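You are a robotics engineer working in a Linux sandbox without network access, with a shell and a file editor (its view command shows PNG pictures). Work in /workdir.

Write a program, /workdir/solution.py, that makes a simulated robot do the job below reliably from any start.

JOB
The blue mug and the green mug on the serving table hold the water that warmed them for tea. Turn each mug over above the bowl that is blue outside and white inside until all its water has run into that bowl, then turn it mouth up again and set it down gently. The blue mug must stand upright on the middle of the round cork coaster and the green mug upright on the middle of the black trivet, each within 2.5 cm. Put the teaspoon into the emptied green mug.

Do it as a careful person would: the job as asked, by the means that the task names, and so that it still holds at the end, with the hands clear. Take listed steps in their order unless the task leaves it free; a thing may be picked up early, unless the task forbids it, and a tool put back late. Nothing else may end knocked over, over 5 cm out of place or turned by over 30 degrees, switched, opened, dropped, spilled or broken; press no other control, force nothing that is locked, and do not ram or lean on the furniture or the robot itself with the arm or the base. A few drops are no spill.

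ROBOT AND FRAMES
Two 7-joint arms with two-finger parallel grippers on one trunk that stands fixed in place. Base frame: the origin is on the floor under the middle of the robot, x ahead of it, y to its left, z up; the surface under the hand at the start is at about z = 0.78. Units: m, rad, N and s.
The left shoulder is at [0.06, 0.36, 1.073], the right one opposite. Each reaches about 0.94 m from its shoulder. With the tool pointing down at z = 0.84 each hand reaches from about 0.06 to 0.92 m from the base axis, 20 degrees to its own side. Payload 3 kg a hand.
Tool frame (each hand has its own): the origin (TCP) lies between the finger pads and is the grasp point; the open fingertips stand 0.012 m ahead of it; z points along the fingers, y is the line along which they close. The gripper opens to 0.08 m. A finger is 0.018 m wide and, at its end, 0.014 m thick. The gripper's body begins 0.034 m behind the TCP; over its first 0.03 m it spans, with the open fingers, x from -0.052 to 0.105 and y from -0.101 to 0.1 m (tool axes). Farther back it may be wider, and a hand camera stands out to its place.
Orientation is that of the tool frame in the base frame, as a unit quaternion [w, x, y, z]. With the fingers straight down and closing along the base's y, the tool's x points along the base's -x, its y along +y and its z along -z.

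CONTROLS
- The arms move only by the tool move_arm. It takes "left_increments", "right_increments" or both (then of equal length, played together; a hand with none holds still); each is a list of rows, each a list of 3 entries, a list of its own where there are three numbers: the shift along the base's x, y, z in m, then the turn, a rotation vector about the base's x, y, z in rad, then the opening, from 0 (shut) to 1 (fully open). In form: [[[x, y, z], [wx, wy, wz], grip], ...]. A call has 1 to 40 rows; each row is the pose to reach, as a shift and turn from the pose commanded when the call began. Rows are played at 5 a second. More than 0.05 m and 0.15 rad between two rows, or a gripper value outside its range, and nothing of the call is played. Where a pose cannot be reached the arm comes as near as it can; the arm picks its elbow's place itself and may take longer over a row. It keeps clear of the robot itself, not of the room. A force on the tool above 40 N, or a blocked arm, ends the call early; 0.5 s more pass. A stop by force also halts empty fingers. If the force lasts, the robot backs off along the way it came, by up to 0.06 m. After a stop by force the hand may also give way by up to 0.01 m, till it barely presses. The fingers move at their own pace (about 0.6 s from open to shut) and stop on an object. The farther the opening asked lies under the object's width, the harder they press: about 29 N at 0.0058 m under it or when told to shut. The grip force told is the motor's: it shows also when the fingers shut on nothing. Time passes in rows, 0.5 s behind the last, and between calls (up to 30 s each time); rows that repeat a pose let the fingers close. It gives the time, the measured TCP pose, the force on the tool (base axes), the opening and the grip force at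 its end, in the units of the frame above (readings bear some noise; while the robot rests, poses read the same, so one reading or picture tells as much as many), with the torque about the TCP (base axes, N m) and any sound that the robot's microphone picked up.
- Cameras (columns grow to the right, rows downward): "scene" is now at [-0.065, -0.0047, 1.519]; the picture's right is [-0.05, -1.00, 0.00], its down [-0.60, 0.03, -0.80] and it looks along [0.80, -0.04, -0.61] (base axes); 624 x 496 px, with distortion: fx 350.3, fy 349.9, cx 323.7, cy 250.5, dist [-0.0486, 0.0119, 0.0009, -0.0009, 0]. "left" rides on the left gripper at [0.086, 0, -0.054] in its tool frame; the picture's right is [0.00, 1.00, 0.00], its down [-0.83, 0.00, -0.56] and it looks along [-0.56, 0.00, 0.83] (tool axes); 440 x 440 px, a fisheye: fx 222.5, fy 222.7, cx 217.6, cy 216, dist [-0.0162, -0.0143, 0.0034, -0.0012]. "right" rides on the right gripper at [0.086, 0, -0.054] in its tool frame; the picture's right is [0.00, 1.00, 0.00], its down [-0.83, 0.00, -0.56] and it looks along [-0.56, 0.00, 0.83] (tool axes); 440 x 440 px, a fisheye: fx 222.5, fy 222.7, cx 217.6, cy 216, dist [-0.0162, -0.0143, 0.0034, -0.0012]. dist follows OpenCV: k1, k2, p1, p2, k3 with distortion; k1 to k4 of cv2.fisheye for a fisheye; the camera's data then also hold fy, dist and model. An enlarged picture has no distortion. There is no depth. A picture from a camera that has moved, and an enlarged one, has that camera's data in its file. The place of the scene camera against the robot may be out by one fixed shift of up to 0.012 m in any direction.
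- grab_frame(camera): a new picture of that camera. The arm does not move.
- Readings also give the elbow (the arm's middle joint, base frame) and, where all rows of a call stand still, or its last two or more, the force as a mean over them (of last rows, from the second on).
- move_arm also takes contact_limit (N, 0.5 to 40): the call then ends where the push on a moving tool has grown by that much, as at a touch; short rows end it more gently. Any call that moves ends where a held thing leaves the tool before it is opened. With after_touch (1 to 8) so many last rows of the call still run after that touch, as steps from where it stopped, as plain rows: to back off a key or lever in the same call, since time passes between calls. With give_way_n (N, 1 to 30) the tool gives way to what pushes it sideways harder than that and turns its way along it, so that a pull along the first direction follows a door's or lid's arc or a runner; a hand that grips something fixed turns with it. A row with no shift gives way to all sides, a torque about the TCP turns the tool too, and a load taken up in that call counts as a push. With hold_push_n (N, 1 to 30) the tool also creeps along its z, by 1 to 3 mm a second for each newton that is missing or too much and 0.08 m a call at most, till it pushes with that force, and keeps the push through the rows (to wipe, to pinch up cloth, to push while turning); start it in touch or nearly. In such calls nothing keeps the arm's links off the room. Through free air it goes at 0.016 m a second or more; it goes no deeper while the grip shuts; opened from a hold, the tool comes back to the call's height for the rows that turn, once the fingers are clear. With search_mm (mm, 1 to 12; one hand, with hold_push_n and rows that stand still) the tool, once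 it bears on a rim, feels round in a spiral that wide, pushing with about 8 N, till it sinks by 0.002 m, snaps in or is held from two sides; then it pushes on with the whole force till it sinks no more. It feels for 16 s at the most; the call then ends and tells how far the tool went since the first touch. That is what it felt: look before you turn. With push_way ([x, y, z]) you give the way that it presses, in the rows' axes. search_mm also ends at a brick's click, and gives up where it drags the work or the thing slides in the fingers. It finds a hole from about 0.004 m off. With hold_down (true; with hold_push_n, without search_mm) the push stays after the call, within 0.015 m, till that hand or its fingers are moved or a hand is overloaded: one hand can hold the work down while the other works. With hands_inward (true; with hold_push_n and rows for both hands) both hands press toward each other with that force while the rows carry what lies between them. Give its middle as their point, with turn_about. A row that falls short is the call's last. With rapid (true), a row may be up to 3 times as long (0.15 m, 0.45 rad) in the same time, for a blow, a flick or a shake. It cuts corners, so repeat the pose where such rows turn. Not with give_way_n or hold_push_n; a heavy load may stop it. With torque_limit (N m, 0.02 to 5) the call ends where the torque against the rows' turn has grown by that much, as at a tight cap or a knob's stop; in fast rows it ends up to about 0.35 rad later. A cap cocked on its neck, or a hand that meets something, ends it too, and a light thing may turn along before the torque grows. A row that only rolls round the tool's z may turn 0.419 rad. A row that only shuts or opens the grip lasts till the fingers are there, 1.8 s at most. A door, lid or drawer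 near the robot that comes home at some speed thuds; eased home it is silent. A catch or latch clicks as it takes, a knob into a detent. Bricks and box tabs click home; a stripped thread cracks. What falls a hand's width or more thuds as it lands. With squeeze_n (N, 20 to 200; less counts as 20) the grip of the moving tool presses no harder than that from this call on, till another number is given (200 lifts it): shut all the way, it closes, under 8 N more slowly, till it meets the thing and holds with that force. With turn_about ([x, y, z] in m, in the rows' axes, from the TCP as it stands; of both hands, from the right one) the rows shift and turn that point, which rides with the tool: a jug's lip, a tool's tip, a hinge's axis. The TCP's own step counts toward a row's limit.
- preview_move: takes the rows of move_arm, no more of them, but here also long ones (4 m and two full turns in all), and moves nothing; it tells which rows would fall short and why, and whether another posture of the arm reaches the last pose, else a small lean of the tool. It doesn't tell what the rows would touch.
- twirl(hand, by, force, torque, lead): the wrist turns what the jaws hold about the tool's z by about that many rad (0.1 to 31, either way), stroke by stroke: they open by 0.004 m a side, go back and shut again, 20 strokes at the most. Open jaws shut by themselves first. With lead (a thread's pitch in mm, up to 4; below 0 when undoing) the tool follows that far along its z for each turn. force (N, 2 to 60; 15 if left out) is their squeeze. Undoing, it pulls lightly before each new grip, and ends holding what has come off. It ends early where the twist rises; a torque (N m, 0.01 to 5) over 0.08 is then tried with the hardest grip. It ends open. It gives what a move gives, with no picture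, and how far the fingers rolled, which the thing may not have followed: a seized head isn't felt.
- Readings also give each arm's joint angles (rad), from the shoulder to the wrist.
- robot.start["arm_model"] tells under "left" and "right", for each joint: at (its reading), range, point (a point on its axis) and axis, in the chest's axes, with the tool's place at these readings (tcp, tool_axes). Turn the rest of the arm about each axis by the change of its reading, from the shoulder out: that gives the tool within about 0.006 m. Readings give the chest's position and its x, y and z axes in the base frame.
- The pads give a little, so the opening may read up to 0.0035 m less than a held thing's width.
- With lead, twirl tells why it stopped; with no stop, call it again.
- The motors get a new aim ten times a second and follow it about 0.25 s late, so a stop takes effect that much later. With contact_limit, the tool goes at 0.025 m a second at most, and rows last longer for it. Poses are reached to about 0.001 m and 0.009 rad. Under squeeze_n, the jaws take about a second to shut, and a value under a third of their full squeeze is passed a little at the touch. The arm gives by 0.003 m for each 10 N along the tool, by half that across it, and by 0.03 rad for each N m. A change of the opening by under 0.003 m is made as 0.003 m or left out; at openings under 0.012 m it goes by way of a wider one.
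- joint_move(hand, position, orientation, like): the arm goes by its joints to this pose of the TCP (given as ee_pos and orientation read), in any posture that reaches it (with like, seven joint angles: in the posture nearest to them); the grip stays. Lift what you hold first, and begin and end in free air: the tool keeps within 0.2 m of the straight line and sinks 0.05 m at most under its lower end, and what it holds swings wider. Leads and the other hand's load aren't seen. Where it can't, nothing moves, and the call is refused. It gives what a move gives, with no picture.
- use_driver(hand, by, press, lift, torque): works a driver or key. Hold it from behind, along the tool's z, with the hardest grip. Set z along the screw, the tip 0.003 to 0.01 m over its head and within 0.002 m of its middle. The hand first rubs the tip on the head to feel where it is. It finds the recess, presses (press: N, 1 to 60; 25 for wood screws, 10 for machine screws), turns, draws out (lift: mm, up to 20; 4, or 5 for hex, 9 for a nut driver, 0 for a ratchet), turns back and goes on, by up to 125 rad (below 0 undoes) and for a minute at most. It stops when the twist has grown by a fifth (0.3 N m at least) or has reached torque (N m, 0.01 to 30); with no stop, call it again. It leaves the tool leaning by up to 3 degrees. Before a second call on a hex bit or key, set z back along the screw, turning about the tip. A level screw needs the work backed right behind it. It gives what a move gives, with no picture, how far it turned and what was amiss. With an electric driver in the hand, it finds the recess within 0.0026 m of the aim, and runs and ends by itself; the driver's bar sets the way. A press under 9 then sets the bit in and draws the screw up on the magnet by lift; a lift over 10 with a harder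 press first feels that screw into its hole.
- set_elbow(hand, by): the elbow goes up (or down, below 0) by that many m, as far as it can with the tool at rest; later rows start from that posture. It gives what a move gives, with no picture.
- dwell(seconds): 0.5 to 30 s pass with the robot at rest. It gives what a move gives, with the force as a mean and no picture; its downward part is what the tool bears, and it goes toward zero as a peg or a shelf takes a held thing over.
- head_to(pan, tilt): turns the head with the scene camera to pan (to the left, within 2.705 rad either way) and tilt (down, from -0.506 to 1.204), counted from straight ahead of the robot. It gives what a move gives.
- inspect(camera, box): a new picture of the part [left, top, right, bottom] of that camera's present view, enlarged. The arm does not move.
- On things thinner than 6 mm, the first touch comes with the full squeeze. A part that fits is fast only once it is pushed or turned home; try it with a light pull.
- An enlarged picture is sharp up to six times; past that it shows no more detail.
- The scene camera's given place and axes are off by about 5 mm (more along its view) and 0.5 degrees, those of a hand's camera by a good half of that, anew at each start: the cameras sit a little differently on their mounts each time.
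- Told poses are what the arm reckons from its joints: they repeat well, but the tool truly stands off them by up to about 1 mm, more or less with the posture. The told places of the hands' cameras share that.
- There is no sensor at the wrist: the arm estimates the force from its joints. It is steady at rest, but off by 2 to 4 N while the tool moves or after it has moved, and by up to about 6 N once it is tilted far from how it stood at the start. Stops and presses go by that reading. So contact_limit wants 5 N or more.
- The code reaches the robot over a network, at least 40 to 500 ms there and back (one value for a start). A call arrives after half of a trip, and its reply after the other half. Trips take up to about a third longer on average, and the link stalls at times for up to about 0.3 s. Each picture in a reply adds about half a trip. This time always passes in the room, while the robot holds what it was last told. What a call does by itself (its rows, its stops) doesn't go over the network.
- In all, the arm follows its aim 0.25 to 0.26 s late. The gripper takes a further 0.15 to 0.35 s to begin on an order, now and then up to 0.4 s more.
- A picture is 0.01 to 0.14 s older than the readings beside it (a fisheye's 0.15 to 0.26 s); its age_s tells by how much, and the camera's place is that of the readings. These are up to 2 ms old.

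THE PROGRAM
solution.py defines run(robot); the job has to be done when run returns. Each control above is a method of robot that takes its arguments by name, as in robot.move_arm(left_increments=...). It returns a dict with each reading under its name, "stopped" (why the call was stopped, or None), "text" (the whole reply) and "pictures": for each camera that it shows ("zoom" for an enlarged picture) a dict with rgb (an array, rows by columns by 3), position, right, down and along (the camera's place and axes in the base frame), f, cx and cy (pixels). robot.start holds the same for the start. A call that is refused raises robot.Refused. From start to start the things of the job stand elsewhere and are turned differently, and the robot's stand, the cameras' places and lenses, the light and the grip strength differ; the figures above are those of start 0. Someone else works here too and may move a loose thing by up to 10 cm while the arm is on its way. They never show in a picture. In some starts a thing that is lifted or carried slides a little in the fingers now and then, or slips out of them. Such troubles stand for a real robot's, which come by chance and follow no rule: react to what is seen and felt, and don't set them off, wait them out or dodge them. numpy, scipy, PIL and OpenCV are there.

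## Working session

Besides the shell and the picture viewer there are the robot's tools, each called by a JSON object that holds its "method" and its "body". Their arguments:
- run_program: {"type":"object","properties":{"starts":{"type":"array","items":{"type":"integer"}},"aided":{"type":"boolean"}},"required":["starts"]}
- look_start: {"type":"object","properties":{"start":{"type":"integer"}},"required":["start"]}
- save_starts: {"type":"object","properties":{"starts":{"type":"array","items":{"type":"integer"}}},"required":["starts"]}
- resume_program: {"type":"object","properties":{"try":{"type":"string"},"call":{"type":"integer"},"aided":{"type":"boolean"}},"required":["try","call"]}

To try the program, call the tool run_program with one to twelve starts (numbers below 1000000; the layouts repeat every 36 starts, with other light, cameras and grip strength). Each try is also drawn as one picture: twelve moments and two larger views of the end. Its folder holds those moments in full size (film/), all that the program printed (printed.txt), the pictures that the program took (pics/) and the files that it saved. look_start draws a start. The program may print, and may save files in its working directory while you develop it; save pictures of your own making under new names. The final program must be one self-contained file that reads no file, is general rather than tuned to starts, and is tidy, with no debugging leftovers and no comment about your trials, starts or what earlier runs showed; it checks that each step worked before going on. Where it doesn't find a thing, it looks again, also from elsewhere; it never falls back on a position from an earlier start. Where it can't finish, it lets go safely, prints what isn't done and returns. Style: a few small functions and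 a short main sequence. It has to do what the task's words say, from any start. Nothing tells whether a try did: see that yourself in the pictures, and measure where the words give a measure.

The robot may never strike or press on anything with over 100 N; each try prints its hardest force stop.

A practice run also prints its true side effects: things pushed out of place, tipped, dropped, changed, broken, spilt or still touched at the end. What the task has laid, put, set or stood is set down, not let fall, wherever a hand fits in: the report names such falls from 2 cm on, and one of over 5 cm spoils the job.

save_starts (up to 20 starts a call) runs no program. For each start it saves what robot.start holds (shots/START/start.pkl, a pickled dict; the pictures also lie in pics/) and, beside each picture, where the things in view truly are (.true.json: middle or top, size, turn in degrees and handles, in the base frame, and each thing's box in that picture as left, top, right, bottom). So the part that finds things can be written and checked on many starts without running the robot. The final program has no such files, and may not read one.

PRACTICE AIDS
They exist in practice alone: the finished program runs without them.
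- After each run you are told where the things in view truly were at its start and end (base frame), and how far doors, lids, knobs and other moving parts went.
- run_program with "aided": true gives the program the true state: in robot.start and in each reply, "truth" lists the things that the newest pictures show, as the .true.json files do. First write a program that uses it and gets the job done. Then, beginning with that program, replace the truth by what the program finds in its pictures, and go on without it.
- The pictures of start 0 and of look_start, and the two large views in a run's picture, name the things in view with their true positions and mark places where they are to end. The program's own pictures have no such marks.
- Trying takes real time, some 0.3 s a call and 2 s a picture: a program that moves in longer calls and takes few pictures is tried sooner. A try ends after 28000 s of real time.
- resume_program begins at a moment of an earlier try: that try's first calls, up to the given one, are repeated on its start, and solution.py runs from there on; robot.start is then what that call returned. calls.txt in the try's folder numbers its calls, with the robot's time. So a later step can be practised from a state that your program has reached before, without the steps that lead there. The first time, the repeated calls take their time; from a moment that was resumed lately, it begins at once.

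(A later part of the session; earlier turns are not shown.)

```bash
cd /workdir; cat dev/p4_job.py
```

```text
# ---------------------------------------------------------------- the table

Load = namedtuple("Load", "name pose taken")  # a held thing, with its pose in the tool frame now and at first


class Table:
    """Where the things stand as last seen, and what has been done with them."""

    def __init__(self, robot):
        self.robot, self.arms = robot, (Arm(robot, "left"), Arm(robot, "right"))
        self.poses, self.unseen, self.head_error = {}, [*THINGS], np.zeros(3)
        self.emptied, self.spoon_in_mug = set(), False

    def crockery(self, without=None):
        """What the hands must miss, as upright cylinders (x, y, radius, top); the table comes first."""
        rows = [(0, 0, 9, TABLE)]
        for name, pose in self.poses.items():
            if name in ROUND and name != without:
                rows.append((*pose[:2, 3], ROUND[name].radius + 0.002, pose[2, 3] + ROUND[name].height))
            if name in MATS and name != without:
                rows.append((*carry(pose, HANDLE)[0, :2], 0.015, pose[2, 3] + 0.085))
            if name == "teaspoon" != without:
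                rows += [(x, y, 0.015, z) for x, y, z in carry(pose, np.linspace(SPOON_TIP * (-1, 1, 1), SPOON_TIP, 4))]
        return np.array(rows)

    def level(self, pose):
        """The height of what a mug there stands on."""
        mats = [mat for mat in MATS.values() if mat in self.poses and apart(pose, self.poses[mat]) < ROUND[mat].radius]
        return TABLE + max((ROUND[mat].height for mat in mats), default=0)

    def match(self, view, name, middle, reach):
        """The score and the pose of the best match for a thing."""
        if name == "teaspoon":
            return find_spoon(view, middle, reach)
        level = self.poses[name][2, 3] if name in self.poses else TABLE
        score, pose = find_round(view, ROUND[name], middle, reach, level)
        if name in MATS and abs(self.level(pose) - level) > 0.001:
            return find_round(view, ROUND[name], place(pose)[:2], 0.04, self.level(pose))
        return score, pose

    def find(self, views, name, middle, reach, strictness=1):
        """Note a thing's pose if these views show it within reach."""
        score, pose = max((self.match(view, name, middle, reach) for view in views), key=lambda match: match[0])
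        found = score > strictness * (0.45 if name in ROUND else 0.66)
        if found:
            keeps_heading = name in MATS and name in self.poses
            self.poses[name] = upright(place(pose), heading(self.poses[name])) if keeps_heading else pose
        return found

    def zoom(self, points, reach):
        """The head camera's enlarged views around these points, reaching that many pixels sideways."""
        self.robot.head_to(pan=0, tilt=0.72)
        whole = View(self.robot.grab_frame(camera="scene")["pictures"]["scene"])
        boxes = whole.pixels(points)[:, None] + np.outer((-1, 1), (reach, 0.8 * reach))
        replies = (self.robot.inspect(camera="scene", box=[int(edge) for edge in box.flat]) for box in boxes)
        return [View(reply["pictures"]["zoom"], self.head_error) for reply in replies]

    def overviews(self):
        """Views of the whole table: the head's, and after that each hand's from above."""
        yield self.zoom(vector(0.76, (0.33, -0.03, -0.4), TABLE + 0.03), 100)
        for arm in self.arms:
            yield [arm.overview()]

    def survey(self):
        """Find all the things anew, with the arms out of the way."""
        self.unseen = [*THINGS]
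        for arm in self.arms:
            arm.park()
        for views in self.overviews():
            for name in [*self.unseen]:
                if self.find(views, name, TABLE_MIDDLE, np.add(TABLE_REACH, (0.1 * (name in MATS), 0))):
                    self.unseen.remove(name)
            self.spoon_in_mug &= "teaspoon" in self.unseen
            covered = [mat for name, mat in MATS.items() if self.is_served(name)] + ["teaspoon"] * self.spoon_in_mug
            if set(self.unseen) <= set(covered):
                break

    def align_head(self):
        """Learn how far the head's camera sits off its told place, by measuring again with the hands' cameras."""
        self.survey()
        first, eye = dict(self.poses), np.array(self.robot.start["pictures"]["scene"]["position"])
        views = [arm.overview() for arm in self.arms]
        names = [name for name in ROUND if name in first and self.find(views, name, place(first[name])[:2], 0.06)]

        def misses(error):
            rays = np.array([place(first[name]) - eye for name in names])
            moved = eye + error + rays * (1 - error[2] / rays[:, 2:])
            return (moved - [place(self.poses[name]) for name in names]).ravel()

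        if len(names) > 2:
            self.head_error = least_squares(misses, np.zeros(3), loss="cauchy", f_scale=0.005).x

    def is_served(self, name):
        """Whether a mug is empty and on its mat. A mat may be hidden under it; then only a hand has measured that."""
        if name not in self.emptied or name in self.unseen:
            return False
        return apart(self.poses[name], self.poses[MATS[name]]) < (0.04 if MATS[name] in self.unseen else 0.02)

    def need(self, *names):
        for name in set(names).intersection(self.unseen):
            raise Stuck(f"the {name} is nowhere to be seen")

    def look(self, view, name, handle=False):
        """Measure a thing in a hand camera's view; give how far off it was believed to be.

        Right at its last place a lower score will do, for it may be partly covered.
        """
        before = self.poses[name]
        if not any(self.find([view], name, place(before)[:2], *area) for area in ((0.14,), (0.03, 0.58))):
            raise Trouble(f"the {name} is not where it was")
        if handle:
            self.poses[name] = find_handle(view, ROUND[name], self.poses[name])
        return strides(before, self.poses[name], 1, 12)

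    def send_arm(self, name, goal, options, ranges):
        """Start an arm on the best of these paths to a thing; the arm nearer the goal has the first try."""
        for arm in sorted(self.arms, key=lambda arm: norm(arm.model.shoulder - place(self.poses[goal]))):
            with suppress(OutOfReach):
                return arm, arm.enter(partial(options, arm), ranges, self.crockery(without=name))
        raise OutOfReach(f"neither arm can take the {name} where it has to go")


# ---------------------------------------------------------------- taking and laying down

def sighting(arm, tools, target):
    """The tool's poses, shifted level so that its camera sees the target beside what it holds."""
    eye, ray = carry(tools, [CAMERA])[..., 0, :], tools[..., :3, :3] @ (-0.35, -0.5 * arm.outward, 0.7)
    shift = target - eye - ray * (target[2] - eye[..., 2:]) / np.minimum(ray[..., 2:], -0.5)
    return frame(shift * (1, 1, 0)) @ tools


def outline(name, poses):
    return carry(poses, MUG_OUTLINE if name in MATS else SPOON_OUTLINE)


def crowding(table, name, points):
    """The cost of bringing these points of a thing, or of the fingers on it, near to the other things."""
    return 30 * np.maximum(0.04 - clearance(points, 0, table.crockery(without=name)[1:]), 0)


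def look_past_load(arm):
    """The view of what lies around the held thing; it also shows how a mug sits in the fingers."""
    view, (name, _, taken) = arm.view(), arm.load
    if name in MATS:
        arm.load = Load(name, find_held_mug(view, ROUND[name], arm.pose, taken), taken)
    view.hide(outline(name, arm.pose @ arm.load.pose))
    return view


def approach(table, arm, name, near, grasp, opening):
    """Go to a pose near a thing and creep on to the grasp, both in its frame, measuring it anew before each."""
    arm.fingers(opening)
    if table.look(arm.view(), name, handle=name in MATS) < 0.05:
        arm.move([table.poses[name] @ near], 0.6)
        if table.look(arm.view(), name) < 0.02:
            return arm.creep(table.poses[name] @ grasp)
    raise Trouble(f"the {name} is not where the hand was going")


def shut(arm, name, least, most):
    arm.fingers(0)
    if not least < arm.read("opening") < most:
        raise Trouble(f"the fingers missed the {name}")


def lift(arm, name, held, by):
    arm.load = Load(name, held, held)
    arm.move([raised(arm.pose, by)], 0.4)


def let_go(arm):
    """Open the fingers a little, and draw back."""
    arm.load = None
    arm.fingers(min(float(arm.read("opening") + 0.014) / 0.08, 1))
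    arm.move([backed(arm.pose, 0.06)], 0.4, strict=False)


def lay_down(table, arm, goal, strict=True):
    """Bring the held thing over its goal, lower it gently till it rests there, and let go."""
    name, held, _ = arm.load
    table.poses[name], tool = goal, goal @ inv(held)
    start = raised(arm.pose, max(CLEAR - outline(name, arm.pose @ held)[:, 2].min(), 0) * (apart(arm.pose, tool) > 0.04))
    arm.move([start, raised(tool, max(place(start)[2] - place(tool)[2], 0.03))], 0.7, strict=strict)
    for gap in (0.04, 0.012):
        with suppress(Trouble):
            look_past_load(arm)
        tool = goal @ inv(arm.load.pose)
        arm.move([raised(tool, gap)], 0.3, touch=10, strict=strict)
    gap = place(arm.pose)[2] - place(tool)[2]
    for _ in range(5):
        arm.move([raised(arm.pose, -gap - 0.015)], 0.07, touch=5, strict=False)
        gap, before = place(arm.pose)[2] - place(tool)[2], gap
        if gap < 0.004 or before - gap < 0.002:
            break
    let_go(arm)


def hand_over(table, name, goal, take, sides, ways):
    """Lay a thing on a free spot at the table's front, from which the arm on the goal's side can take it."""
    side = np.sign(place(table.poses[goal])[1])

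    def spot(x, y, way):
        return upright(vector(place(table.poses["trivet"])[0] + x, side * y, TABLE), -side * way)

    def onward(arm, held, x, y, way):
        tool = spot(x, y, way) @ inv(held)
        cost = crowding(table, name, outline(name, spot(x, y, way))) + x - y + 0.1 * np.abs(way - np.mean(ways))
        return join(raised(tool, 0.13), tool, backed(tool, 0.06)), cost

    arm, manner = take(table, name, onward, ((-0.02, 0.05), sides, ways))
    lay_down(table, arm, spot(*manner))


def free_hands(table):
    """After a mishap: put back whatever is still held, and draw the hands away."""
    for arm in table.arms:
        with suppress(Trouble, table.robot.Refused):
            if arm.load:
                lay_down(table, arm, table.poses[arm.load.name], strict=False)
                continue
        with suppress(Trouble, table.robot.Refused):
            if arm.grip == 0 or place(arm.pose)[2] < CLEAR + 0.02:
                let_go(arm)


# ---------------------------------------------------------------- the mugs

MUG_GRASPS = ((0.73, 1.25), (-0.35, 0.35))  # the tool's dip, and its heading against the mug's
# The ways of pouring: heading, its change, how late the tool levels out, its roll and which way,
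# the mug's tilt in the end, and how far the lip stays short of the bowl's middle.
POURS = ((-1, 1), (-0.6, 0.6), (1, 3.5), (2.75, np.pi), (-0.3, 1), (2.15, 2.6), (0, 0.04))
POURS_AHEAD = (*POURS[:-1], (0, 0.028))  # a plan from afar leaves some slack
TURNS = ((-1.2, 1.2),)


def mug_grasp(dip, skew, back=0):
    """The tool's pose across a mug's wall, as deep under the rim as the palm allows, in the mug's frame."""
    depth = np.interp(dip, (0.73, 1.19, 1.57), (0.01, 0.025, 0.031))
    return upright((0, 0, 0), skew) @ aim(vector(-0.002 - back, 0, MUG_HEIGHT - depth), 0, dip)


def take_mug(name, table, goal, onward, ranges):
    """Take a mug with an arm and in a posture that also suit the onward paths.

    The jaws barely span it, so they slide on from behind: that nudges it into their middle.
    """

    def options(arm, dip, skew, *manner):
        near, tool, beyond = (table.poses[name] @ mug_grasp(dip, skew, back) for back in (0.045, 0, -0.006))
        paths, cost = onward(arm, inv(mug_grasp(dip, skew)), *manner)
        path = join(raised(near, 0.09), near, beyond, raised(tool, 0.11), paths[..., 0, :, :])
        return chain(path, paths), cost + np.interp(dip, (0.73, 0.82, 1, 1.25), (0.2, 0.05, 0, 0.05)) + 0.3 * np.abs(skew)

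    arm, (dip, skew, *manner) = table.send_arm(name, goal, options, MUG_GRASPS + ranges)
    grasp = mug_grasp(dip, skew)
    approach(table, arm, name, mug_grasp(dip, skew, 0.045), grasp, 1)
    nudged = arm.pose @ find_held_mug(arm.view(), ROUND[name], arm.pose, inv(grasp))
    table.poses[name][:2, 3] = carry(nudged, [MOUTH])[0, :2]
    arm.creep(table.poses[name] @ grasp)
    shut(arm, name, 0.073, 0.081)
    lift(arm, name, inv(grasp), 0.11)
    return arm, manner


def draw_nearer(table, name):
    """Pull a mug nearer by its handle, if it stands too far off to be taken."""

    def pull(way, length):
        return frame(-vector(length * np.cos(way), length * np.sin(way), 0))

    def options(arm, dip, way, length):
        tool, shift = table.poses[name] @ aim(HANDLE[2], 0, dip), pull(arm.bearing(table.poses[name]) + way, length)
        path = join(raised(backed(tool, 0.04), 0.12), backed(tool, 0.04), tool, shift @ tool, backed(shift @ tool, 0.06))
        points = carry(shift @ table.poses[name], np.r_[MUG_OUTLINE, circle(0.03) + HANDLE[2]])
        return path, crowding(table, name, points) + 0.2 * np.abs(way) - 5 * length

    arm, (dip, way, length) = table.send_arm(name, name, options, ((0.6, 1.2), (-0.8, 0.8), (0.025, 0.06)))
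    grasp = aim(HANDLE[2], 0, dip)
    approach(table, arm, name, backed(grasp, 0.04), grasp, 0.55)
    shut(arm, name, 0.008, 0.02)
    arm.move([pull(arm.bearing(table.poses[name]) + way, length) @ arm.pose], 0.2)
    let_go(arm)


def pour_paths(table, arm, held, *manner):
    """Paths that roll a held mug over while its lowest lip comes above the bowl, and their costs.

    They begin short of the bowl, where the camera sees it past the mug. The stream should fall
    no farther than need be and miss the fingers, and the mug should keep off what stands beyond the bowl.
    """
    start, swing, delay, roll, sense, turned, short = np.asarray(manner)[..., None]
    bowl = table.poses["bowl"]
    done, way = np.linspace(0, 1, 15), arm.bearing(bowl)
    level = np.arctan2(-held[..., 2, 2], held[..., 0, 2])[..., None]
    dip = level + (np.pi - turned - 2 * level) * done ** delay
    tools = aim((0, 0, 0), way + start + swing * done, dip, np.copysign(roll, sense * arm.outward) * done)
    mugs = tools @ held[..., None, :, :]
    axis = mugs[..., :3, 2]
    down = axis * axis[..., 2:] - (0, 0, 1)
    down[..., 0, :] = down[..., 1, :] * (1, 1, 0)
    heel = place(mugs) + MUG_RADIUS * down / norm(down, axis=-1, keepdims=True)
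    lip = heel + MUG_HEIGHT * axis
    lag = (short + 0.12 * (1 - ramp(tilt(mugs), 0, 1)))[..., None] * vector(np.cos(way), np.sin(way), 0)
    shift = place(bowl) - lag - 0.01 * axis[..., 8:9, :] - lip
    hand = (carry(tools, HAND[:, :3])[..., 2] - HAND[:, 3]).min(-1) + 0.01
    shift[..., 2] = CLEAR - np.min([lip[..., 2], heel[..., 2], hand], 0)
    running = np.interp(tilt(mugs), (1.05, 1.25, 1.6, 1.8), (0, 1, 1, 0))
    fall = (running * (lip[..., 2] + shift[..., 2] - CLEAR)).max(-1)
    graze = (running * (0.02 - np.sum(lip * tools[..., :3, 0], -1))).max(-1)
    beyond = np.maximum((place(mugs) + shift)[..., 0].max(-1) + MUG_RADIUS - place(bowl)[0] - 0.08, 0)
    return frame(shift) @ tools, 3 * (fall + beyond + short[..., 0]) + 40 * graze - 0.2 * turned[..., 0]


def check_hold(arm):
    """The view past a full mug, which must still sit well between the fingers."""
    view = look_past_load(arm)
    if strides(inv(arm.load.pose), inv(arm.load.taken), 0.008, 0.3) > 1:
        raise Trouble(f"the {arm.load.name} has slid in the fingers")
    return view


def pour(table, arm, manner):
    """Turn the held mug over above the bowl, and back."""
    name = arm.load.name

    def options(*manner):
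        return pour_paths(table, arm, arm.load.pose, *manner)

    check_hold(arm)
    for _ in range(4):
        arm.move(options(*manner)[0][:1], 0.7)
        if table.look(check_hold(arm), "bowl") < 0.02:
            break
    else:
        raise Trouble("the bowl does not stay in place")
    manner = arm.choose(options, POURS, table.crockery(without=name))
    arm.move(options(*manner)[0][:1], 0.7)
    if table.look(check_hold(arm), "bowl") > 0.02:
        raise Trouble("the bowl has been moved")
    path = options(*manner)[0]
    try:
        arm.move(path, 0.5)
        arm.reading = arm.robot.dwell(seconds=2)
        turned = arm.pose
    finally:
        arm.move(path[strides(arm.pose, path, 1, 1).argmin()::-1], strict=False)
    look_past_load(arm)
    if tilt(turned @ arm.load.pose) < 1.85:
        raise Trouble(f"the {name} was not turned over far enough")
    table.emptied.add(name)


def mat_top(table, name):
    return place(table.poses[MATS[name]]) + (0, 0, ROUND[MATS[name]].height)


def stand_paths(spot, arm, held, turn, sight=True):
    """Paths that stand a held mug on a spot with that heading, if need be sighting it first, and their costs."""
    tool = upright(spot, turn) @ inv(held)
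    above = raised(tool, CLEAR + 0.01 - spot[2])
    return join(*[sighting(arm, above, spot)] * sight, above, tool, backed(tool, 0.06)), 0.2 * np.abs(turn)


def set_down(table, arm):
    """Stand the held mug on the middle of its mat; if that is too far, put it back for the other arm."""
    name = arm.load.name

    def go_to(spot, sight):
        options = partial(stand_paths, spot, arm, arm.load.pose, sight=sight)
        return arm.proceed(options, TURNS, table.crockery(without=name))

    with suppress(OutOfReach):
        for _ in range(3):
            turn, = go_to(mat_top(table, name), sight=True)
            if table.look(look_past_load(arm), MATS[name]) < 0.04:
                return lay_down(table, arm, upright(mat_top(table, name), turn))
        raise Trouble(f"the {MATS[name]} does not stay in place")
    turn, = go_to(place(table.poses[name]), sight=False)
    lay_down(table, arm, upright(place(table.poses[name]), turn))


def bring_within_reach(table, name, goal):
    try:
        hand_over(table, name, goal, partial(take_mug, name), (-0.2, 0.1), (-0.3, 0.3))
    except OutOfReach:
        draw_nearer(table, name)


def serve(table, name):
    """Empty a mug and stand it on its mat, or get as far with that as one arm can."""
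    table.need(name, MATS[name], "bowl")
    full = name not in table.emptied
    onward = (partial(pour_paths, table), POURS_AHEAD) if full else (partial(stand_paths, mat_top(table, name)), TURNS)
    try:
        arm, manner = take_mug(name, table, MATS[name], *onward)
    except OutOfReach:
        return bring_within_reach(table, name, "bowl" if full else MATS[name])
    if full:
        pour(table, arm, manner)
    set_down(table, arm)


# ---------------------------------------------------------------- the teaspoon

# The ways of taking it: where along it, the tool's dip toward the scoop, its side, and its skew.
END_GRASPS = ((-0.035, -0.031), (0.8, 1.7), (-1, 1), (-0.35, 0.35))
ANY_GRASPS = ((-0.035, 0.012), (0.8, 2.3), (-1, 1), (-0.6, 0.6))
INSERTIONS = ((-4, 4), (-0.1, 0.35))  # the way the spoon's hollow faces, and its lean


def spoon_grasp(along, dip, side, skew=0):
    """The tool's pose on the spoon's handle, its fingertips just off the table, in the spoon's frame.

    A skew keeps the hand off a neighbour; the closing fingers turn the spoon into line.
    """
    height = 0.001 + 0.012 * np.sin(dip) + 0.009 * np.abs(np.cos(dip))
    return aim(vector(along, 0, height), skew, dip, np.pi * (side > 0))


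def insert_paths(table, arm, held, way, lean):
    """Paths that sight the green mug and lower a held spoon to its floor, scoop first, and their costs.

    The tip is aimed past the middle, so that it still goes in if the spoon has sagged in the fingers.
    """
    mug = place(table.poses["green mug"])
    tip = upright(mug, way) @ frame((0.016, 0, MUG_FLOOR + 0.005), vector(0, np.pi / 2 - lean, 0))
    tool = tip @ frame(-SPOON_TIP) @ inv(held)
    flat = upright(mug + (0, 0, 0.2), way) @ inv(held)
    path = join(sighting(arm, flat, mug + MOUTH), raised(tool, 0.12), tool, backed(tool, 0.06))
    return path, 0.2 * np.abs(lean - 0.25)


def take_spoon(grasps, table, goal, onward, ranges):
    """Take the spoon by its handle, with an arm and in a posture that also suit the onward paths."""

    def options(arm, along, dip, side, skew, *manner):
        tool = table.poses["teaspoon"] @ spoon_grasp(along, dip, side, skew)
        paths, cost = onward(arm, inv(spoon_grasp(along, dip, side)), *manner)
        beyond = np.maximum(carry(tool, HAND[:10, :3])[..., 0].max(-1) - 0.82, 0)
        path = join(backed(tool, 0.13), tool, raised(tool, 0.15))
        return chain(path, paths), cost + 0.15 * np.abs(dip - 1.3) + 0.8 * np.abs(skew) + 4 * beyond

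    arm, values = table.send_arm("teaspoon", goal, options, grasps + ranges)
    grasp = spoon_grasp(*values[:4])
    approach(table, arm, "teaspoon", backed(grasp, 0.04), grasp, 0.55)
    shut(arm, "teaspoon", 0.002, 0.016)
    lift(arm, "teaspoon", inv(spoon_grasp(*values[:3])), 0.15)
    return arm, values[4:]


def insert_spoon(table, arm):
    """Lower the held spoon into the green mug, and let go once it stands there."""

    def options(*manner):
        return insert_paths(table, arm, arm.load.pose, *manner)

    for _ in range(3):
        manner = arm.proceed(options, INSERTIONS, table.crockery(without="teaspoon"))
        if table.look(look_past_load(arm), "green mug") < 0.04:
            break
    else:
        raise Trouble("the green mug does not stay in place")
    _, above, tool, _ = options(*manner)[0]
    arm.move([above])
    arm.move([tool], 0.2, touch=5)
    if place(arm.pose)[2] > place(tool)[2] + 0.025:
        arm.move([above], 0.5)
        raise Trouble("the teaspoon met something on its way into the mug")
    let_go(arm)


def put_spoon(table):
    """Put the spoon into the green mug, and see that its handle has appeared above the rim."""
    table.need("teaspoon", "green mug")
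    if "green mug" not in table.emptied:
        raise Stuck("the green mug is not empty yet")
    mouth = carry(table.poses["green mug"], [(0, 0, MUG_HEIGHT + 0.01)])
    before, = table.zoom(mouth, 60)
    try:
        arm, _ = take_spoon(END_GRASPS, table, "green mug", partial(insert_paths, table), INSERTIONS)
    except OutOfReach:
        return hand_over(table, "teaspoon", "green mug", partial(take_spoon, ANY_GRASPS), (-0.1, 0.1), (0.3, 1.5))
    insert_spoon(table, arm)
    arm.park()
    after, = table.zoom(mouth, 60)
    if share_changed(before, after, mouth + spread(3000, (-0.055, 0.055), (-0.055, 0.055), (0, 0))) < 0.003:
        raise Trouble("the teaspoon does not show in the mug")
    table.spoon_in_mug = True


# ---------------------------------------------------------------- the job

def open_steps(table):
    """What is still to be done, in order."""
    steps = {f"empty the {name} and stand it on the {mat}": partial(serve, name=name)
             for name, mat in MATS.items() if not table.is_served(name)}
    if not table.spoon_in_mug:
        steps["put the teaspoon into the green mug"] = put_spoon
    return steps


def attempt(table, task, step):
    """Try a step, and give how many of its tries that uses up: one that cannot be begun is soon given up."""
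    try:
        step(table)
    except (Trouble, table.robot.Refused) as trouble:
        print(f"Trying to {task}: {trouble}.")
        free_hands(table)
        return 4 if isinstance(trouble, Stuck) else 1
    return 1


def run(robot):
    table, tries = Table(robot), Counter()
    attempt(table, "check the head's camera", Table.align_head)
    while True:
        attempt(table, "find the things", Table.survey)
        steps = open_steps(table)
        task = next((task for task in steps if tries[task] < TRIES), None)
        if task is None:
            break
        tries[task] += attempt(table, task, steps[task])
    print("Not done: " + "; ".join(steps) + "." if steps else "Done.")
```

```bash
cd /workdir; cat dev/p1_geo.py
```

```text
"""Empty both mugs into the slop bowl, stand them on their mats, put the teaspoon into the green one.

The head camera finds the things and a hand's camera measures each again before it is touched.
A mug is held across its wall, just under the rim. Every motion is first tried on a model of the arm,
to keep the joints off their limits and the hand off the crockery. What one arm cannot do alone is
handed to the other by way of the table. Poses are 4 x 4 matrices in the base frame.
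"""
from collections import Counter, namedtuple
from contextlib import suppress
from functools import partial

import cv2
import numpy as np
from numpy.linalg import inv, norm
from scipy.optimize import least_squares
from scipy.spatial.transform import Rotation

TABLE = 0.78
TABLE_MIDDLE, TABLE_REACH = (0.73, -0.04), (0.25, 0.68)  # the part of it that the hands can reach
CLEAR = TABLE + 0.105  # whatever is carried stays above this, and so above the crockery
HIGH = TABLE + 0.3  # the arms change their posture at this height
TRIES = 12
STRAIGHT_ELBOW = 0.5
POSTURES = ((-2, 1), (0.2, 1.3), (-1, 2), (1.5, 2.5), (-2.7, 2.7), (-0.4, 2), (-3.4, 1.9))
SWIVEL = (-1.5, 1.5)
RANDOM = np.random.default_rng(0)
PARKED = (-1.76, 0.39, 1.14, 2.08, -2.06, -0.3, -1.75)

# A round thing: its top edge, the shade inside that edge, its outer wall's colour and from how far aside that shows.
Round = namedtuple("Round", "radius height shade wall aside")
ROUND = {
    "coaster": Round(0.05, 0.006, "cork", None, None),
    "trivet": Round(0.09, 0.018, "iron", None, None),
    "bowl": Round(0.074, 0.068, "white", "blue", 0.35),
    "blue mug": Round(0.0395, 0.095, "white", "blue", 0.07),
    "green mug": Round(0.0395, 0.095, "white", "green", 0.07),
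}
THINGS = (*ROUND, "teaspoon")
MATS = {"blue mug": "coaster", "green mug": "trivet"}
# A mug's frame stands on the middle of its foot, with x pointing away from the handle.
MUG_RADIUS, MUG_HEIGHT, MUG_FLOOR = 0.039, 0.095, 0.009
MOUTH = np.array([0, 0, MUG_HEIGHT])
HANDLE = np.array([[-0.063, 0, 0.077], [-0.070, 0, 0.068], [-0.072, 0, 0.057], [-0.069, 0, 0.043]])
# The spoon's frame lies on the table under its middle, with x pointing to its scoop.
SPOON_TIP = np.array([0.07, 0, 0.01])
# Balls (x, y, z, radius) in the tool frame that cover the gripper's body, its camera and the wrist.
CAMERA = np.array([0.086, 0, -0.054])
HAND = np.array(
    [[0, y, z, 0.028] for y in (-0.08, -0.04, 0, 0.04, 0.08) for z in (-0.056, -0.09)]
    + [[-0.04, 0, -0.058, 0.022], [0.09, 0, -0.062, 0.022], [0.055, 0, -0.08, 0.012]]
    + [[0, y, -0.125, 0.03] for y in (-0.06, 0.06)]
    + [[0, 0, z, 0.05] for z in (-0.13, -0.19, -0.25)])


class Trouble(Exception):
    """A step did not work."""


class Stuck(Trouble):
    """A step cannot be begun as things stand."""


class OutOfReach(Stuck):
    """None of the paths tried suits the arm."""


# ---------------------------------------------------------------- geometry

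def vector(x, y, z):
    return np.stack(np.broadcast_arrays(x, y, z), -1).astype(float)


def frame(at=(0, 0, 0), turn=(0, 0, 0)):
    """Poses from places and rotation vectors, in any batch shape."""
    at, turn = np.broadcast_arrays(np.array(at, float), np.array(turn, float))
    poses = np.zeros(at.shape[:-1] + (4, 4))
    poses[..., :3, :3] = Rotation.from_rotvec(turn.reshape(-1, 3).copy()).as_matrix().reshape(at.shape + (3,))
    poses[..., :3, 3], poses[..., 3, 3] = at, 1
    return poses


def upright(at, heading=0):
    return frame(at, vector(0, 0, heading))


def aim(at, heading, dip, roll=0):
    """The tool pointing along a heading, dipped below level; its camera is on top unless rolled."""
    return upright(at, heading) @ frame(turn=vector(0, np.pi / 2 + dip, 0)) @ upright((0, 0, 0), np.pi + roll)


def place(poses):
    return poses[..., :3, 3]


def heading(pose):
    return np.arctan2(pose[1, 0], pose[0, 0])


def tilt(poses):
    return np.arccos(np.clip(poses[..., 2, 2], -1, 1))


def carry(poses, points):
    """Points given in the poses' own frames, in the outer frame."""
    return np.asarray(points) @ np.swapaxes(poses[..., :3, :3], -1, -2) + poses[..., None, :3, 3]


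def raised(poses, by):
    return frame(vector(0, 0, by)) @ poses


def difference(start, end):
    """The shift and the rotation vector that lead from one pose to another."""
    turn = end[..., :3, :3] @ np.swapaxes(start[..., :3, :3], -1, -2)
    return place(end) - place(start), Rotation.from_matrix(turn.reshape(-1, 3, 3)).as_rotvec().reshape(turn.shape[:-1])


def blend(start, end, part):
    shift, turn = difference(start, end)
    poses = frame(turn=turn * part) @ start
    poses[..., :3, 3] = place(start) + shift * part
    return poses


def strides(start, end, length, angle):
    """How many steps of at most that length and angle lead from one pose to another."""
    shift, turn = difference(start, end)
    return np.maximum(norm(shift, axis=-1) / length, norm(turn, axis=-1) / angle)


def paced(path, speed):
    """Poses along a path, one for each row of a move, that start and end softly."""
    marks = np.cumsum(np.r_[0, strides(path[:-1], path[1:], 0.03 * speed, 0.12 * speed) + 1e-6])
    rows = np.arange(1, int(marks[-1]) + 4)
    done = np.cumsum(np.minimum(np.minimum(rows, rows[::-1]), 3))
    at = np.interp(done / done[-1] * marks[-1], marks, np.arange(len(path)))
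    leg = np.minimum(at.astype(int), len(path) - 2)
    return blend(path[leg], path[leg + 1], (at - leg)[:, None])


def overhead(poses):
    """The poses taken up high, and back from the tall things at the table's far side."""
    return frame(vector(np.minimum(0.7 - place(poses)[..., 0], 0), 0, HIGH - place(poses)[..., 2])) @ poses


def backed(tools, by):
    return tools @ frame((0, 0, -by))


def join(*poses):
    """Paths from their poses in turn, in any batch shape."""
    return np.stack(np.broadcast_arrays(*poses), -3)


def chain(*paths):
    """Paths one after the other, in any batch shape."""
    return join(*(pose for path in paths for pose in np.moveaxis(path, -3, 0)))


def circle(radius, z=0, count=48):
    angle = np.linspace(0, 2 * np.pi, count, endpoint=False)
    return vector(radius * np.cos(angle), radius * np.sin(angle), z)


def apart(one, other):
    """The level distance between two poses."""
    return norm((place(one) - place(other))[..., :2], axis=-1)


def spread(count, *ranges):
    """Rows of values scattered over the given ranges."""
    return RANDOM.uniform(*np.transpose(ranges), (count, len(ranges)))


MUG_OUTLINE = np.r_[circle(MUG_RADIUS + 0.002), circle(MUG_RADIUS + 0.002, MUG_HEIGHT)]
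SPOON_OUTLINE = circle(1, 0.007, 16) * (0.055, 0.02, 1) + (0.02, 0, 0)
FINGER_OUTLINE = vector([[-11], [11]], (0, 17, 45, 0), (13, 13, -35, -35)).reshape(-1, 3) / 1000
PAD_OUTLINE = vector(5, (40.3, 50.7, 51.1, 41, 34.7, 35.5), (12.4, 12.5, -1.9, -11.8, -11.6, 1)) / 1000
```

```bash
cd /workdir; cat dev/p2_vision.py; cat dev/dbg.py; ls runs | tail -20
```

```text
# ---------------------------------------------------------------- seeing

def ramp(values, low, high):
    return np.clip((values - low) / (high - low), 0, 1)


class View:
    """A picture, as maps of shades that are measured against the table's wood."""

    def __init__(self, picture, off=0):
        self.camera = picture
        self.eye = np.array(picture["position"]) + off
        logs = np.log(cv2.GaussianBlur(picture["rgb"].astype(np.float32), (0, 0), 0.6) + 6)
        colour = np.dstack([logs[..., 2] - logs[..., 0], logs[..., 1] - logs[..., 0], logs.mean(2)])
        self.maps = {"colour": colour}
        colour -= self.wood()
        cold, leafy, light = np.moveaxis(colour, 2, 0)
        blue, green = ramp(cold, 0.8, 1.1), ramp(leafy - 0.45 * cold, 0.1, 0.35)
        white = ramp(cold, 0.1, 0.35) * (1 - blue) * (1 - green) * np.interp(light, (-0.9, -0.3, 0.7), (0, 0.8, 2))
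        coloured = blue + green > 0.3
        self.maps.update(blue=blue, green=green, white=white,
                         cork=np.where(coloured | (cold > 0.5), np.nan, (light - cold) / 0.25),
                         iron=np.where(coloured | (cold > 0.3) & (light > 0), np.nan, (cold - light) / 0.6))

    def wood(self):
        """The colour of the bare table: the warmest that covers much of it. A gripper's body fills the picture's foot."""
        rays = spread(3000, (0.58, 0.95), (-0.55, 0.4), (TABLE, TABLE)) - self.eye
        table = self.sample("colour", self.eye + rays[rays @ self.camera["down"] < 0.8 * rays @ self.camera["along"]])
        warm = table[(table[:, 0] < -0.4) & (table[:, 1] < -0.1)]
        if len(warm) < 20:
            raise Trouble("the table is not in view")
        return np.median(warm[warm[:, 0] < np.quantile(warm[:, 0], 0.1) + 0.2], 0)

    def pixels(self, points):
        cam = self.camera
        x, y, z = ((points - self.eye) @ np.array(cam[axis]) for axis in ("right", "down", "along"))
        k = cam.get("dist", np.zeros(5))
        if cam.get("model") == "fisheye":
            off = np.hypot(x, y) + 1e-9
            t = np.arctan2(off, z)
            gain = np.where(t < 1.1, t * (1 + k[0] * t**2 + k[1] * t**4 + k[2] * t**6 + k[3] * t**8), 9) / off
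            x, y = x * gain, y * gain
        else:
            x, y = x / np.maximum(z, 1e-3), y / np.maximum(z, 1e-3)
            r = x * x + y * y
            gain = 1 + k[0] * r + k[1] * r**2 + k[4] * r**3
            x, y = (x * gain + 2 * k[2] * x * y + k[3] * (r + 2 * x * x),
                    y * gain + 2 * k[3] * x * y + k[2] * (r + 2 * y * y))
        return np.stack([cam["cx"] + cam["f"] * x, cam["cy"] + cam.get("fy", cam["f"]) * y], -1)

    def sample(self, shade, points):
        """The shade where these points appear; NaN where they are out of sight."""
        image = self.maps[shade]
        at = self.pixels(points).astype(np.float32).reshape(-1, points.shape[-2], 2)
        values = cv2.remap(image, at, None, cv2.INTER_LINEAR, borderValue=(np.nan,) * 3)
        return values.reshape(points.shape[:-1] + image.shape[2:])

    def hide(self, points):
        """Blank the part of the picture that a body with these corners covers."""
        mask = np.zeros(self.maps["white"].shape, np.uint8)
        cv2.fillConvexPoly(mask, cv2.convexHull(self.pixels(points).astype(np.int32)), 1)
        for image in self.maps.values():
            image[mask > 0] = np.nan


def find_mount_error(view, tool):
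    """How far a hand's camera sits off its told place, in the tool frame, from where the open black pads show."""
    edge = np.concatenate(np.linspace(PAD_OUTLINE, np.roll(PAD_OUTLINE, 1, 0), 5))
    rings = [edge + part * (edge - edge.mean(0)) for part in (-0.07, 0.07)]
    pads, error = np.array([np.r_[ring, ring * (1, -1, 1)] for ring in rings]), np.zeros(3)
    for reach in (0.009, 0.003, 0.001):
        errors = error + spread(4000, *[(-reach, reach)] * 3)
        inside, outside = view.sample("colour", carry(tool, pads[:, None] - errors[:, None]))[..., 2]
        error = errors[np.clip(outside - inside, -0.4, 0.4).mean(1).argmax()]
    return error


def level_grid(middle, reach, step, z):
    """A grid of points on a level, reaching that far in x and y from the middle."""
    x, y = (np.arange(-r, r, step) + m for m, r in zip(middle, np.broadcast_to(reach, 2)))
    return vector(x[:, None], y, z)


def spot_round(view, thing, middle, reach, level, step=0.002):
    """The score and place of the best match for a round thing's top edge within reach."""
    pad = round((thing.radius + 0.012) / step)
    grid = level_grid(middle, np.add(reach, pad * step), step, level + thing.height)
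    rows, columns = np.subtract(grid.shape[:2], 2 * pad)
    spokes = circle(1, count=32)

    def around(image, radius):
        offsets = np.round(spokes[:, :2] * (thing.radius + radius) / step).astype(int) + pad
        return np.array([image[i:i + rows, j:j + columns] for i, j in offsets])

    shade = view.sample(thing.shade, grid)
    contrast = np.maximum(around(shade, -0.005), around(shade, -0.002)) - around(shade, 0.005)
    score = np.nan_to_num(np.clip(contrast, -1, 1) - 0.25).mean(0) / 0.75
    if thing.wall:
        to_eye = (view.eye - grid[pad:-pad, pad:-pad]) * (1, 1, 0)
        wall = np.nan_to_num(around(view.sample(thing.wall, grid), 0.005)) * (np.einsum("ka,ija->kij", spokes, to_eye) > 0)
        score *= np.where(norm(to_eye, axis=-1) < thing.aside, 1, ramp(wall.mean(0), 0.03, 0.15))
    i, j = np.unravel_index(score.argmax(), score.shape)
    return score[i, j], grid[i + pad, j + pad]


def fit_edge(view, thing, top, limits, tolerance):
    """Fit a thing's top edge to the picture; top gives its pose for offsets within these limits, in m.

    Gives the fitted pose and the share of the circle along which the edge shows within the tolerance.
    """
    spokes, offsets = circle(1, count=72), np.zeros(len(limits))

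    def misses(offsets, rays):
        pose = top(*offsets)
        hits = view.eye + rays * ((place(pose) - view.eye) @ pose[:3, 2] / (rays @ pose[:3, 2]))[:, None]
        return np.r_[0.05 * offsets, norm(hits - place(pose), axis=1) - thing.radius]

    for window in (0.012, 0.007, 0.005):
        points = carry(top(*offsets), spokes[:, None] * (thing.radius + np.linspace(-window, window, 41))[:, None])
        profile = view.sample(thing.shade, points) - (view.sample(thing.wall, points) if thing.wall else 0)
        drop = np.nan_to_num(profile[:, :-12] - profile[:, 12:])
        found = drop.max(1) > 0.3
        if found.sum() < 10:
            return top(*offsets), 0.0
        weight = np.maximum(drop - 0.7 * drop.max(1, keepdims=True), 0)[found, :, None]
        rays = (weight * points[found, 6:-6]).sum(1) / weight.sum(1) - view.eye
        fit = least_squares(misses, offsets, bounds=(-limits, limits), loss="cauchy", f_scale=tolerance / 2, args=(rays,))
        offsets = fit.x
    return top(*offsets), np.sum(np.exp(-(fit.fun[len(limits):] / tolerance) ** 2)) / len(spokes)


def find_round(view, thing, middle, reach, level):
    """The score and the pose of a round thing that stands on a level."""
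    score, at = spot_round(view, thing, middle, reach, level)
    sunk = 0 if thing.wall else thing.height / 4  # a mat's near side looks like its top, so its edge shows lower there
    across = np.cross(at - view.eye, (0, 0, 1))
    slant = across / norm(across) * sunk / thing.radius
    top, share = fit_edge(view, thing, lambda x, y: frame(at + (x, y, -sunk), slant), np.full(2, 0.02), 0.004)
    return min(score, share), upright((*place(top)[:2], level))


def find_handle(view, thing, mug):
    """The mug's pose with its heading, from where the handle stands out of its outline."""
    headings = np.radians(np.arange(-180, 180, 1.5))
    poses = upright(place(mug), headings)
    left, middle, right = (view.sample(thing.wall, carry(poses, HANDLE + (0, y, 0))) for y in (-0.011, 0, 0.011))
    score = np.nan_to_num(middle - np.maximum(left, right)).clip(0).mean(1)
    if score.max() < 0.15:
        raise Trouble("the mug's handle does not show")
    ways = np.exp(1j * headings)
    weight = np.maximum(score - score.max() / 2, 0) * (np.abs(ways - ways[score.argmax()]) < 0.4)
    return upright(place(mug), np.angle(weight @ ways))


def floor_scores(view, tops):
    """How well the edge of a mug's floor, darker or wetter than its wall, shows through a mouth at these poses."""
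    rings, eye = [circle(radius, -0.08) for radius in (0.0325, 0.0365)], carry(inv(tops), [view.eye])
    inside, outside = np.moveaxis(view.sample("colour", carry(tops[:, None], rings)) @ (2, 0, -1), 1, 0)
    seen = norm(eye + (rings[1] - eye) * eye[..., 2:] / (eye[..., 2:] + 0.08), axis=-1) < 0.034
    return (np.nan_to_num(ramp(inside - outside, 0, 0.3) - 0.3) * seen).mean(1)


def find_held_mug(view, thing, tool, held):
    """The pose of a mug between the fingers, in the tool frame: its rim shows where it is, its floor how it has swung."""
    lining, turns, fits = thing._replace(radius=0.0373), np.linspace(-0.15, 0.15, 31), []
    for swing in (-0.3, 0, 0.3, 0.6):
        top = tool @ frame(turn=(0, swing, 0)) @ held @ frame(MOUTH)
        for _ in range(2):
            top, share = fit_edge(view, lining, lambda *shift: top @ frame(shift), np.full(3, 0.012), 0.001)
            tops = top @ frame(turn=np.outer(turns, held[1, :3]))
            scores = floor_scores(view, tops) - 0.2 * np.abs(turns)
            top = tops[scores.argmax()]
        fits.append((share + scores.max() - 0.2 * abs(swing), share, top))
    _, share, top = max(fits, key=lambda fit: fit[0])
    if share < 0.22:
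        raise Trouble("the mug does not show between the fingers")
    return inv(tool) @ top @ frame(-MOUTH)


def find_spoon(view, middle, reach, step=0.002):
    """The score and pose of the best match for a spoon's outline, glinting or unlike the bare wood around it."""
    pad = round(0.085 / step)
    grid = level_grid(middle, np.add(reach, pad * step), step, TABLE + 0.006)
    colour, near = view.sample("colour", grid), np.ones((3, 3), np.uint8)
    seen = cv2.erode(np.isfinite(colour[..., 0]).astype(np.uint8), near)
    levels = np.clip(np.nan_to_num(colour) * 80 + 128, 0, 255).astype(np.uint8)
    odd, sharp = (ramp(np.hypot(change[..., 0] / 24, change[..., 2] / 64), 0.28, 0.85) * seen for change in (
        cv2.absdiff(levels, cv2.medianBlur(levels, 2 * round(0.03 / step) + 1)),
        cv2.morphologyEx(levels, cv2.MORPH_GRADIENT, near)))
    metal = np.maximum(odd, sharp)
    foreign = np.where(seen, np.max([sharp, odd / 2, ramp(colour[..., 0], 0.25, 0.5)], 0), 0.5)
    window = level_grid((step / 2,) * 2, pad * step + step / 2 - 1e-6, step, 0)

    def mean_over(image, part):
        return cv2.filter2D(image.astype(np.float32), -1, (part / part.sum()).astype(np.float32))[pad:-pad, pad:-pad]

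    best = (-1, None)
    for way in np.radians(np.arange(0, 360, 4)):
        x, y, _ = np.moveaxis(carry(upright((0, 0, 0), -way), window), -1, 0)
        scoop = np.hypot((x - 0.047) / 0.023, y / 0.0145)
        stem = np.maximum(np.abs(x + 0.023) - 0.044, np.abs(y))
        body = np.minimum(mean_over(metal, 1.0 * (scoop < 1)), mean_over(metal, ramp(stem, 0.004, 0.002)))
        score = body - mean_over(foreign, 1.0 * ((scoop > 1.35) & (stem > 0.009) & ((scoop < 1.9) | (stem < 0.017))))
        i, j = np.unravel_index(score.argmax(), score.shape)
        if score[i, j] > best[0]:
            best = (score[i, j], upright((*grid[i + pad, j + pad, :2], TABLE), way))
    return best


def share_changed(before, after, points):
    """The share of these points that look different in two views."""
    return np.mean(norm(after.sample("colour", points) - before.sample("colour", points), axis=-1) > 0.2)




# ---- dev only
import pickle as _pk, traceback as _tb, time as _time
np.set_printoptions(precision=3, suppress=True, linewidth=220)
_D = {"truth": [], "n": 0, "log": [], "f": open("dbg.txt", "w")}


def _p(*a):
    print(*a, file=_D["f"], flush=True)


class _Spy:
    def __init__(s, robot):
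        s._r, s.start, s.Refused = robot, robot.start, robot.Refused

    def __getattr__(s, name):
        def call(**kw):
            _D["n"] += 1
            try:
                r = getattr(s._r, name)(**kw)
            except s.Refused as e:
                _p("   REFUSED", name, e)
                raise
            if r.get("truth"):
                _D["truth"] = r["truth"]
            side = kw.get("hand") or ("left" if "left_increments" in kw else "right" if "right_increments" in kw else None)
            if side:
                _p(f"   #{_D['n']} {r['clock']:.0f}s {name[:5]} {side[0]} {len(kw.get(side + '_increments', []))}", np.array(r[side + "_ee_pos"]),
                   np.round(r[side + "_joint angles"], 2), "F", np.array(r[side + "_wrist_force"]), "op", r[side + "_opening"], r[side + "_gripper_force"],
                   "STOP " + str(r["stopped"]) if r["stopped"] else "", [l for l in r["text"].split("\n") if "sound" in l.lower() or "heard" in l.lower()] or "")
            for cam, pic in r.get("pictures", {}).items():
                _D["pic"] = (cam, {k: v for k, v in pic.items()})
            return r
        return call


def _tpose(t):
    y = np.radians(t.get("yaw", 0))
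    c = np.array(t["centre"])
    if t["name"] == "mug":
        c = c - 0.019 * np.array([np.cos(y), np.sin(y), 0])
    return c


def _true(name, at):
    ts = [t for t in _D["truth"] if t["name"].split()[-1] == name.split()[-1] and "centre" in t]
    if not ts:
        return ""
    t = min(ts, key=lambda t: norm(_tpose(t)[:2] - at[:2]))
    return f"err {((at - _tpose(t)) * 1e3).round(1)} yaw {t.get('yaw')} tilt {t.get('tilt')} z {t.get('foot_top_z')}"


_find, _search, _run, _look, _past, _survey, _print = Table.match, search, run, Table.look, look_past_load, Table.survey, print


def _find2(self, view, name, middle, reach):
    score, pose = _find(self, view, name, middle, reach)
    if np.ndim(reach) == 0 or score > 0.3:
        _p(f" #{_D['n']} find {name} {score:.2f}", place(pose), f"h {np.degrees(heading(pose)):.0f}", _true(name, place(pose)))
    return score, pose


def look_past_load(arm):
    before = arm.load
    try:
        return _past(arm)
    finally:
        name, new, _ = arm.load
        thing = arm.pose @ new
        mid = carry(thing, [(0, 0, 0.0475 if name in MATS else 0.007)])[0]
        _p(f" #{_D['n']} held {name}", "tcp", place(inv(new)) * 1e3, f"dip {np.degrees(np.arctan2(-new[2, 2], new[0, 2])):.1f} tilt {np.degrees(tilt(thing)):.0f} h {np.degrees(heading(thing)):.0f}", _true(name, mid))
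        _D["log"].append((_D["n"], "held", name, arm.pose, before.pose, new, _D["truth"], _D["pic"]))


def search(rate, ranges):
    v = _search(rate, ranges)
    r, c = rate(v[:, None])
    _p(f" plan room {r[0]:.2f} cost {np.ravel(c)[0]:.2f}", v[7:] if len(v) > 8 else v)
    return v


def _look2(self, view, name, *a, **k):
    off = _look(self, view, name, *a, **k)
    _p(f"  look {name} off {off * 1e3:.1f} heading {np.degrees(heading(self.poses[name])):.1f}")
    return off


def _survey2(self):
    _survey(self)
    _p("SURVEY unseen", self.unseen, [f"{n} {apart(self.poses[n], self.poses[m]) * 1e3:.0f}" for n, m in MATS.items() if n in self.poses and m in self.poses])


_share = share_changed


def share_changed(*a):
    _p(" changed", _share(*a))
    return _share(*a)


def print(*a, **k):
    if not k:
        _print("PRINT", *a, file=_D["f"])
    _print(*a, **k)


Table.match, Table.look, Table.survey = _find2, _look2, _survey2


def run(robot):
    try:
        _run(_Spy(robot))
    except Exception:
        _tb.print_exc()
    _pk.dump(_D["log"], open("log.pkl", "wb"))
035_start49
035_start50
036_start14
036_start23
037_start48
038_start14
038_start47
039_start14
039_start47
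040_start14
041_start14
042_start11
042_start13
042_start2
042_start23
042_start24
042_start29
042_start41
042_start5
043_start5
```

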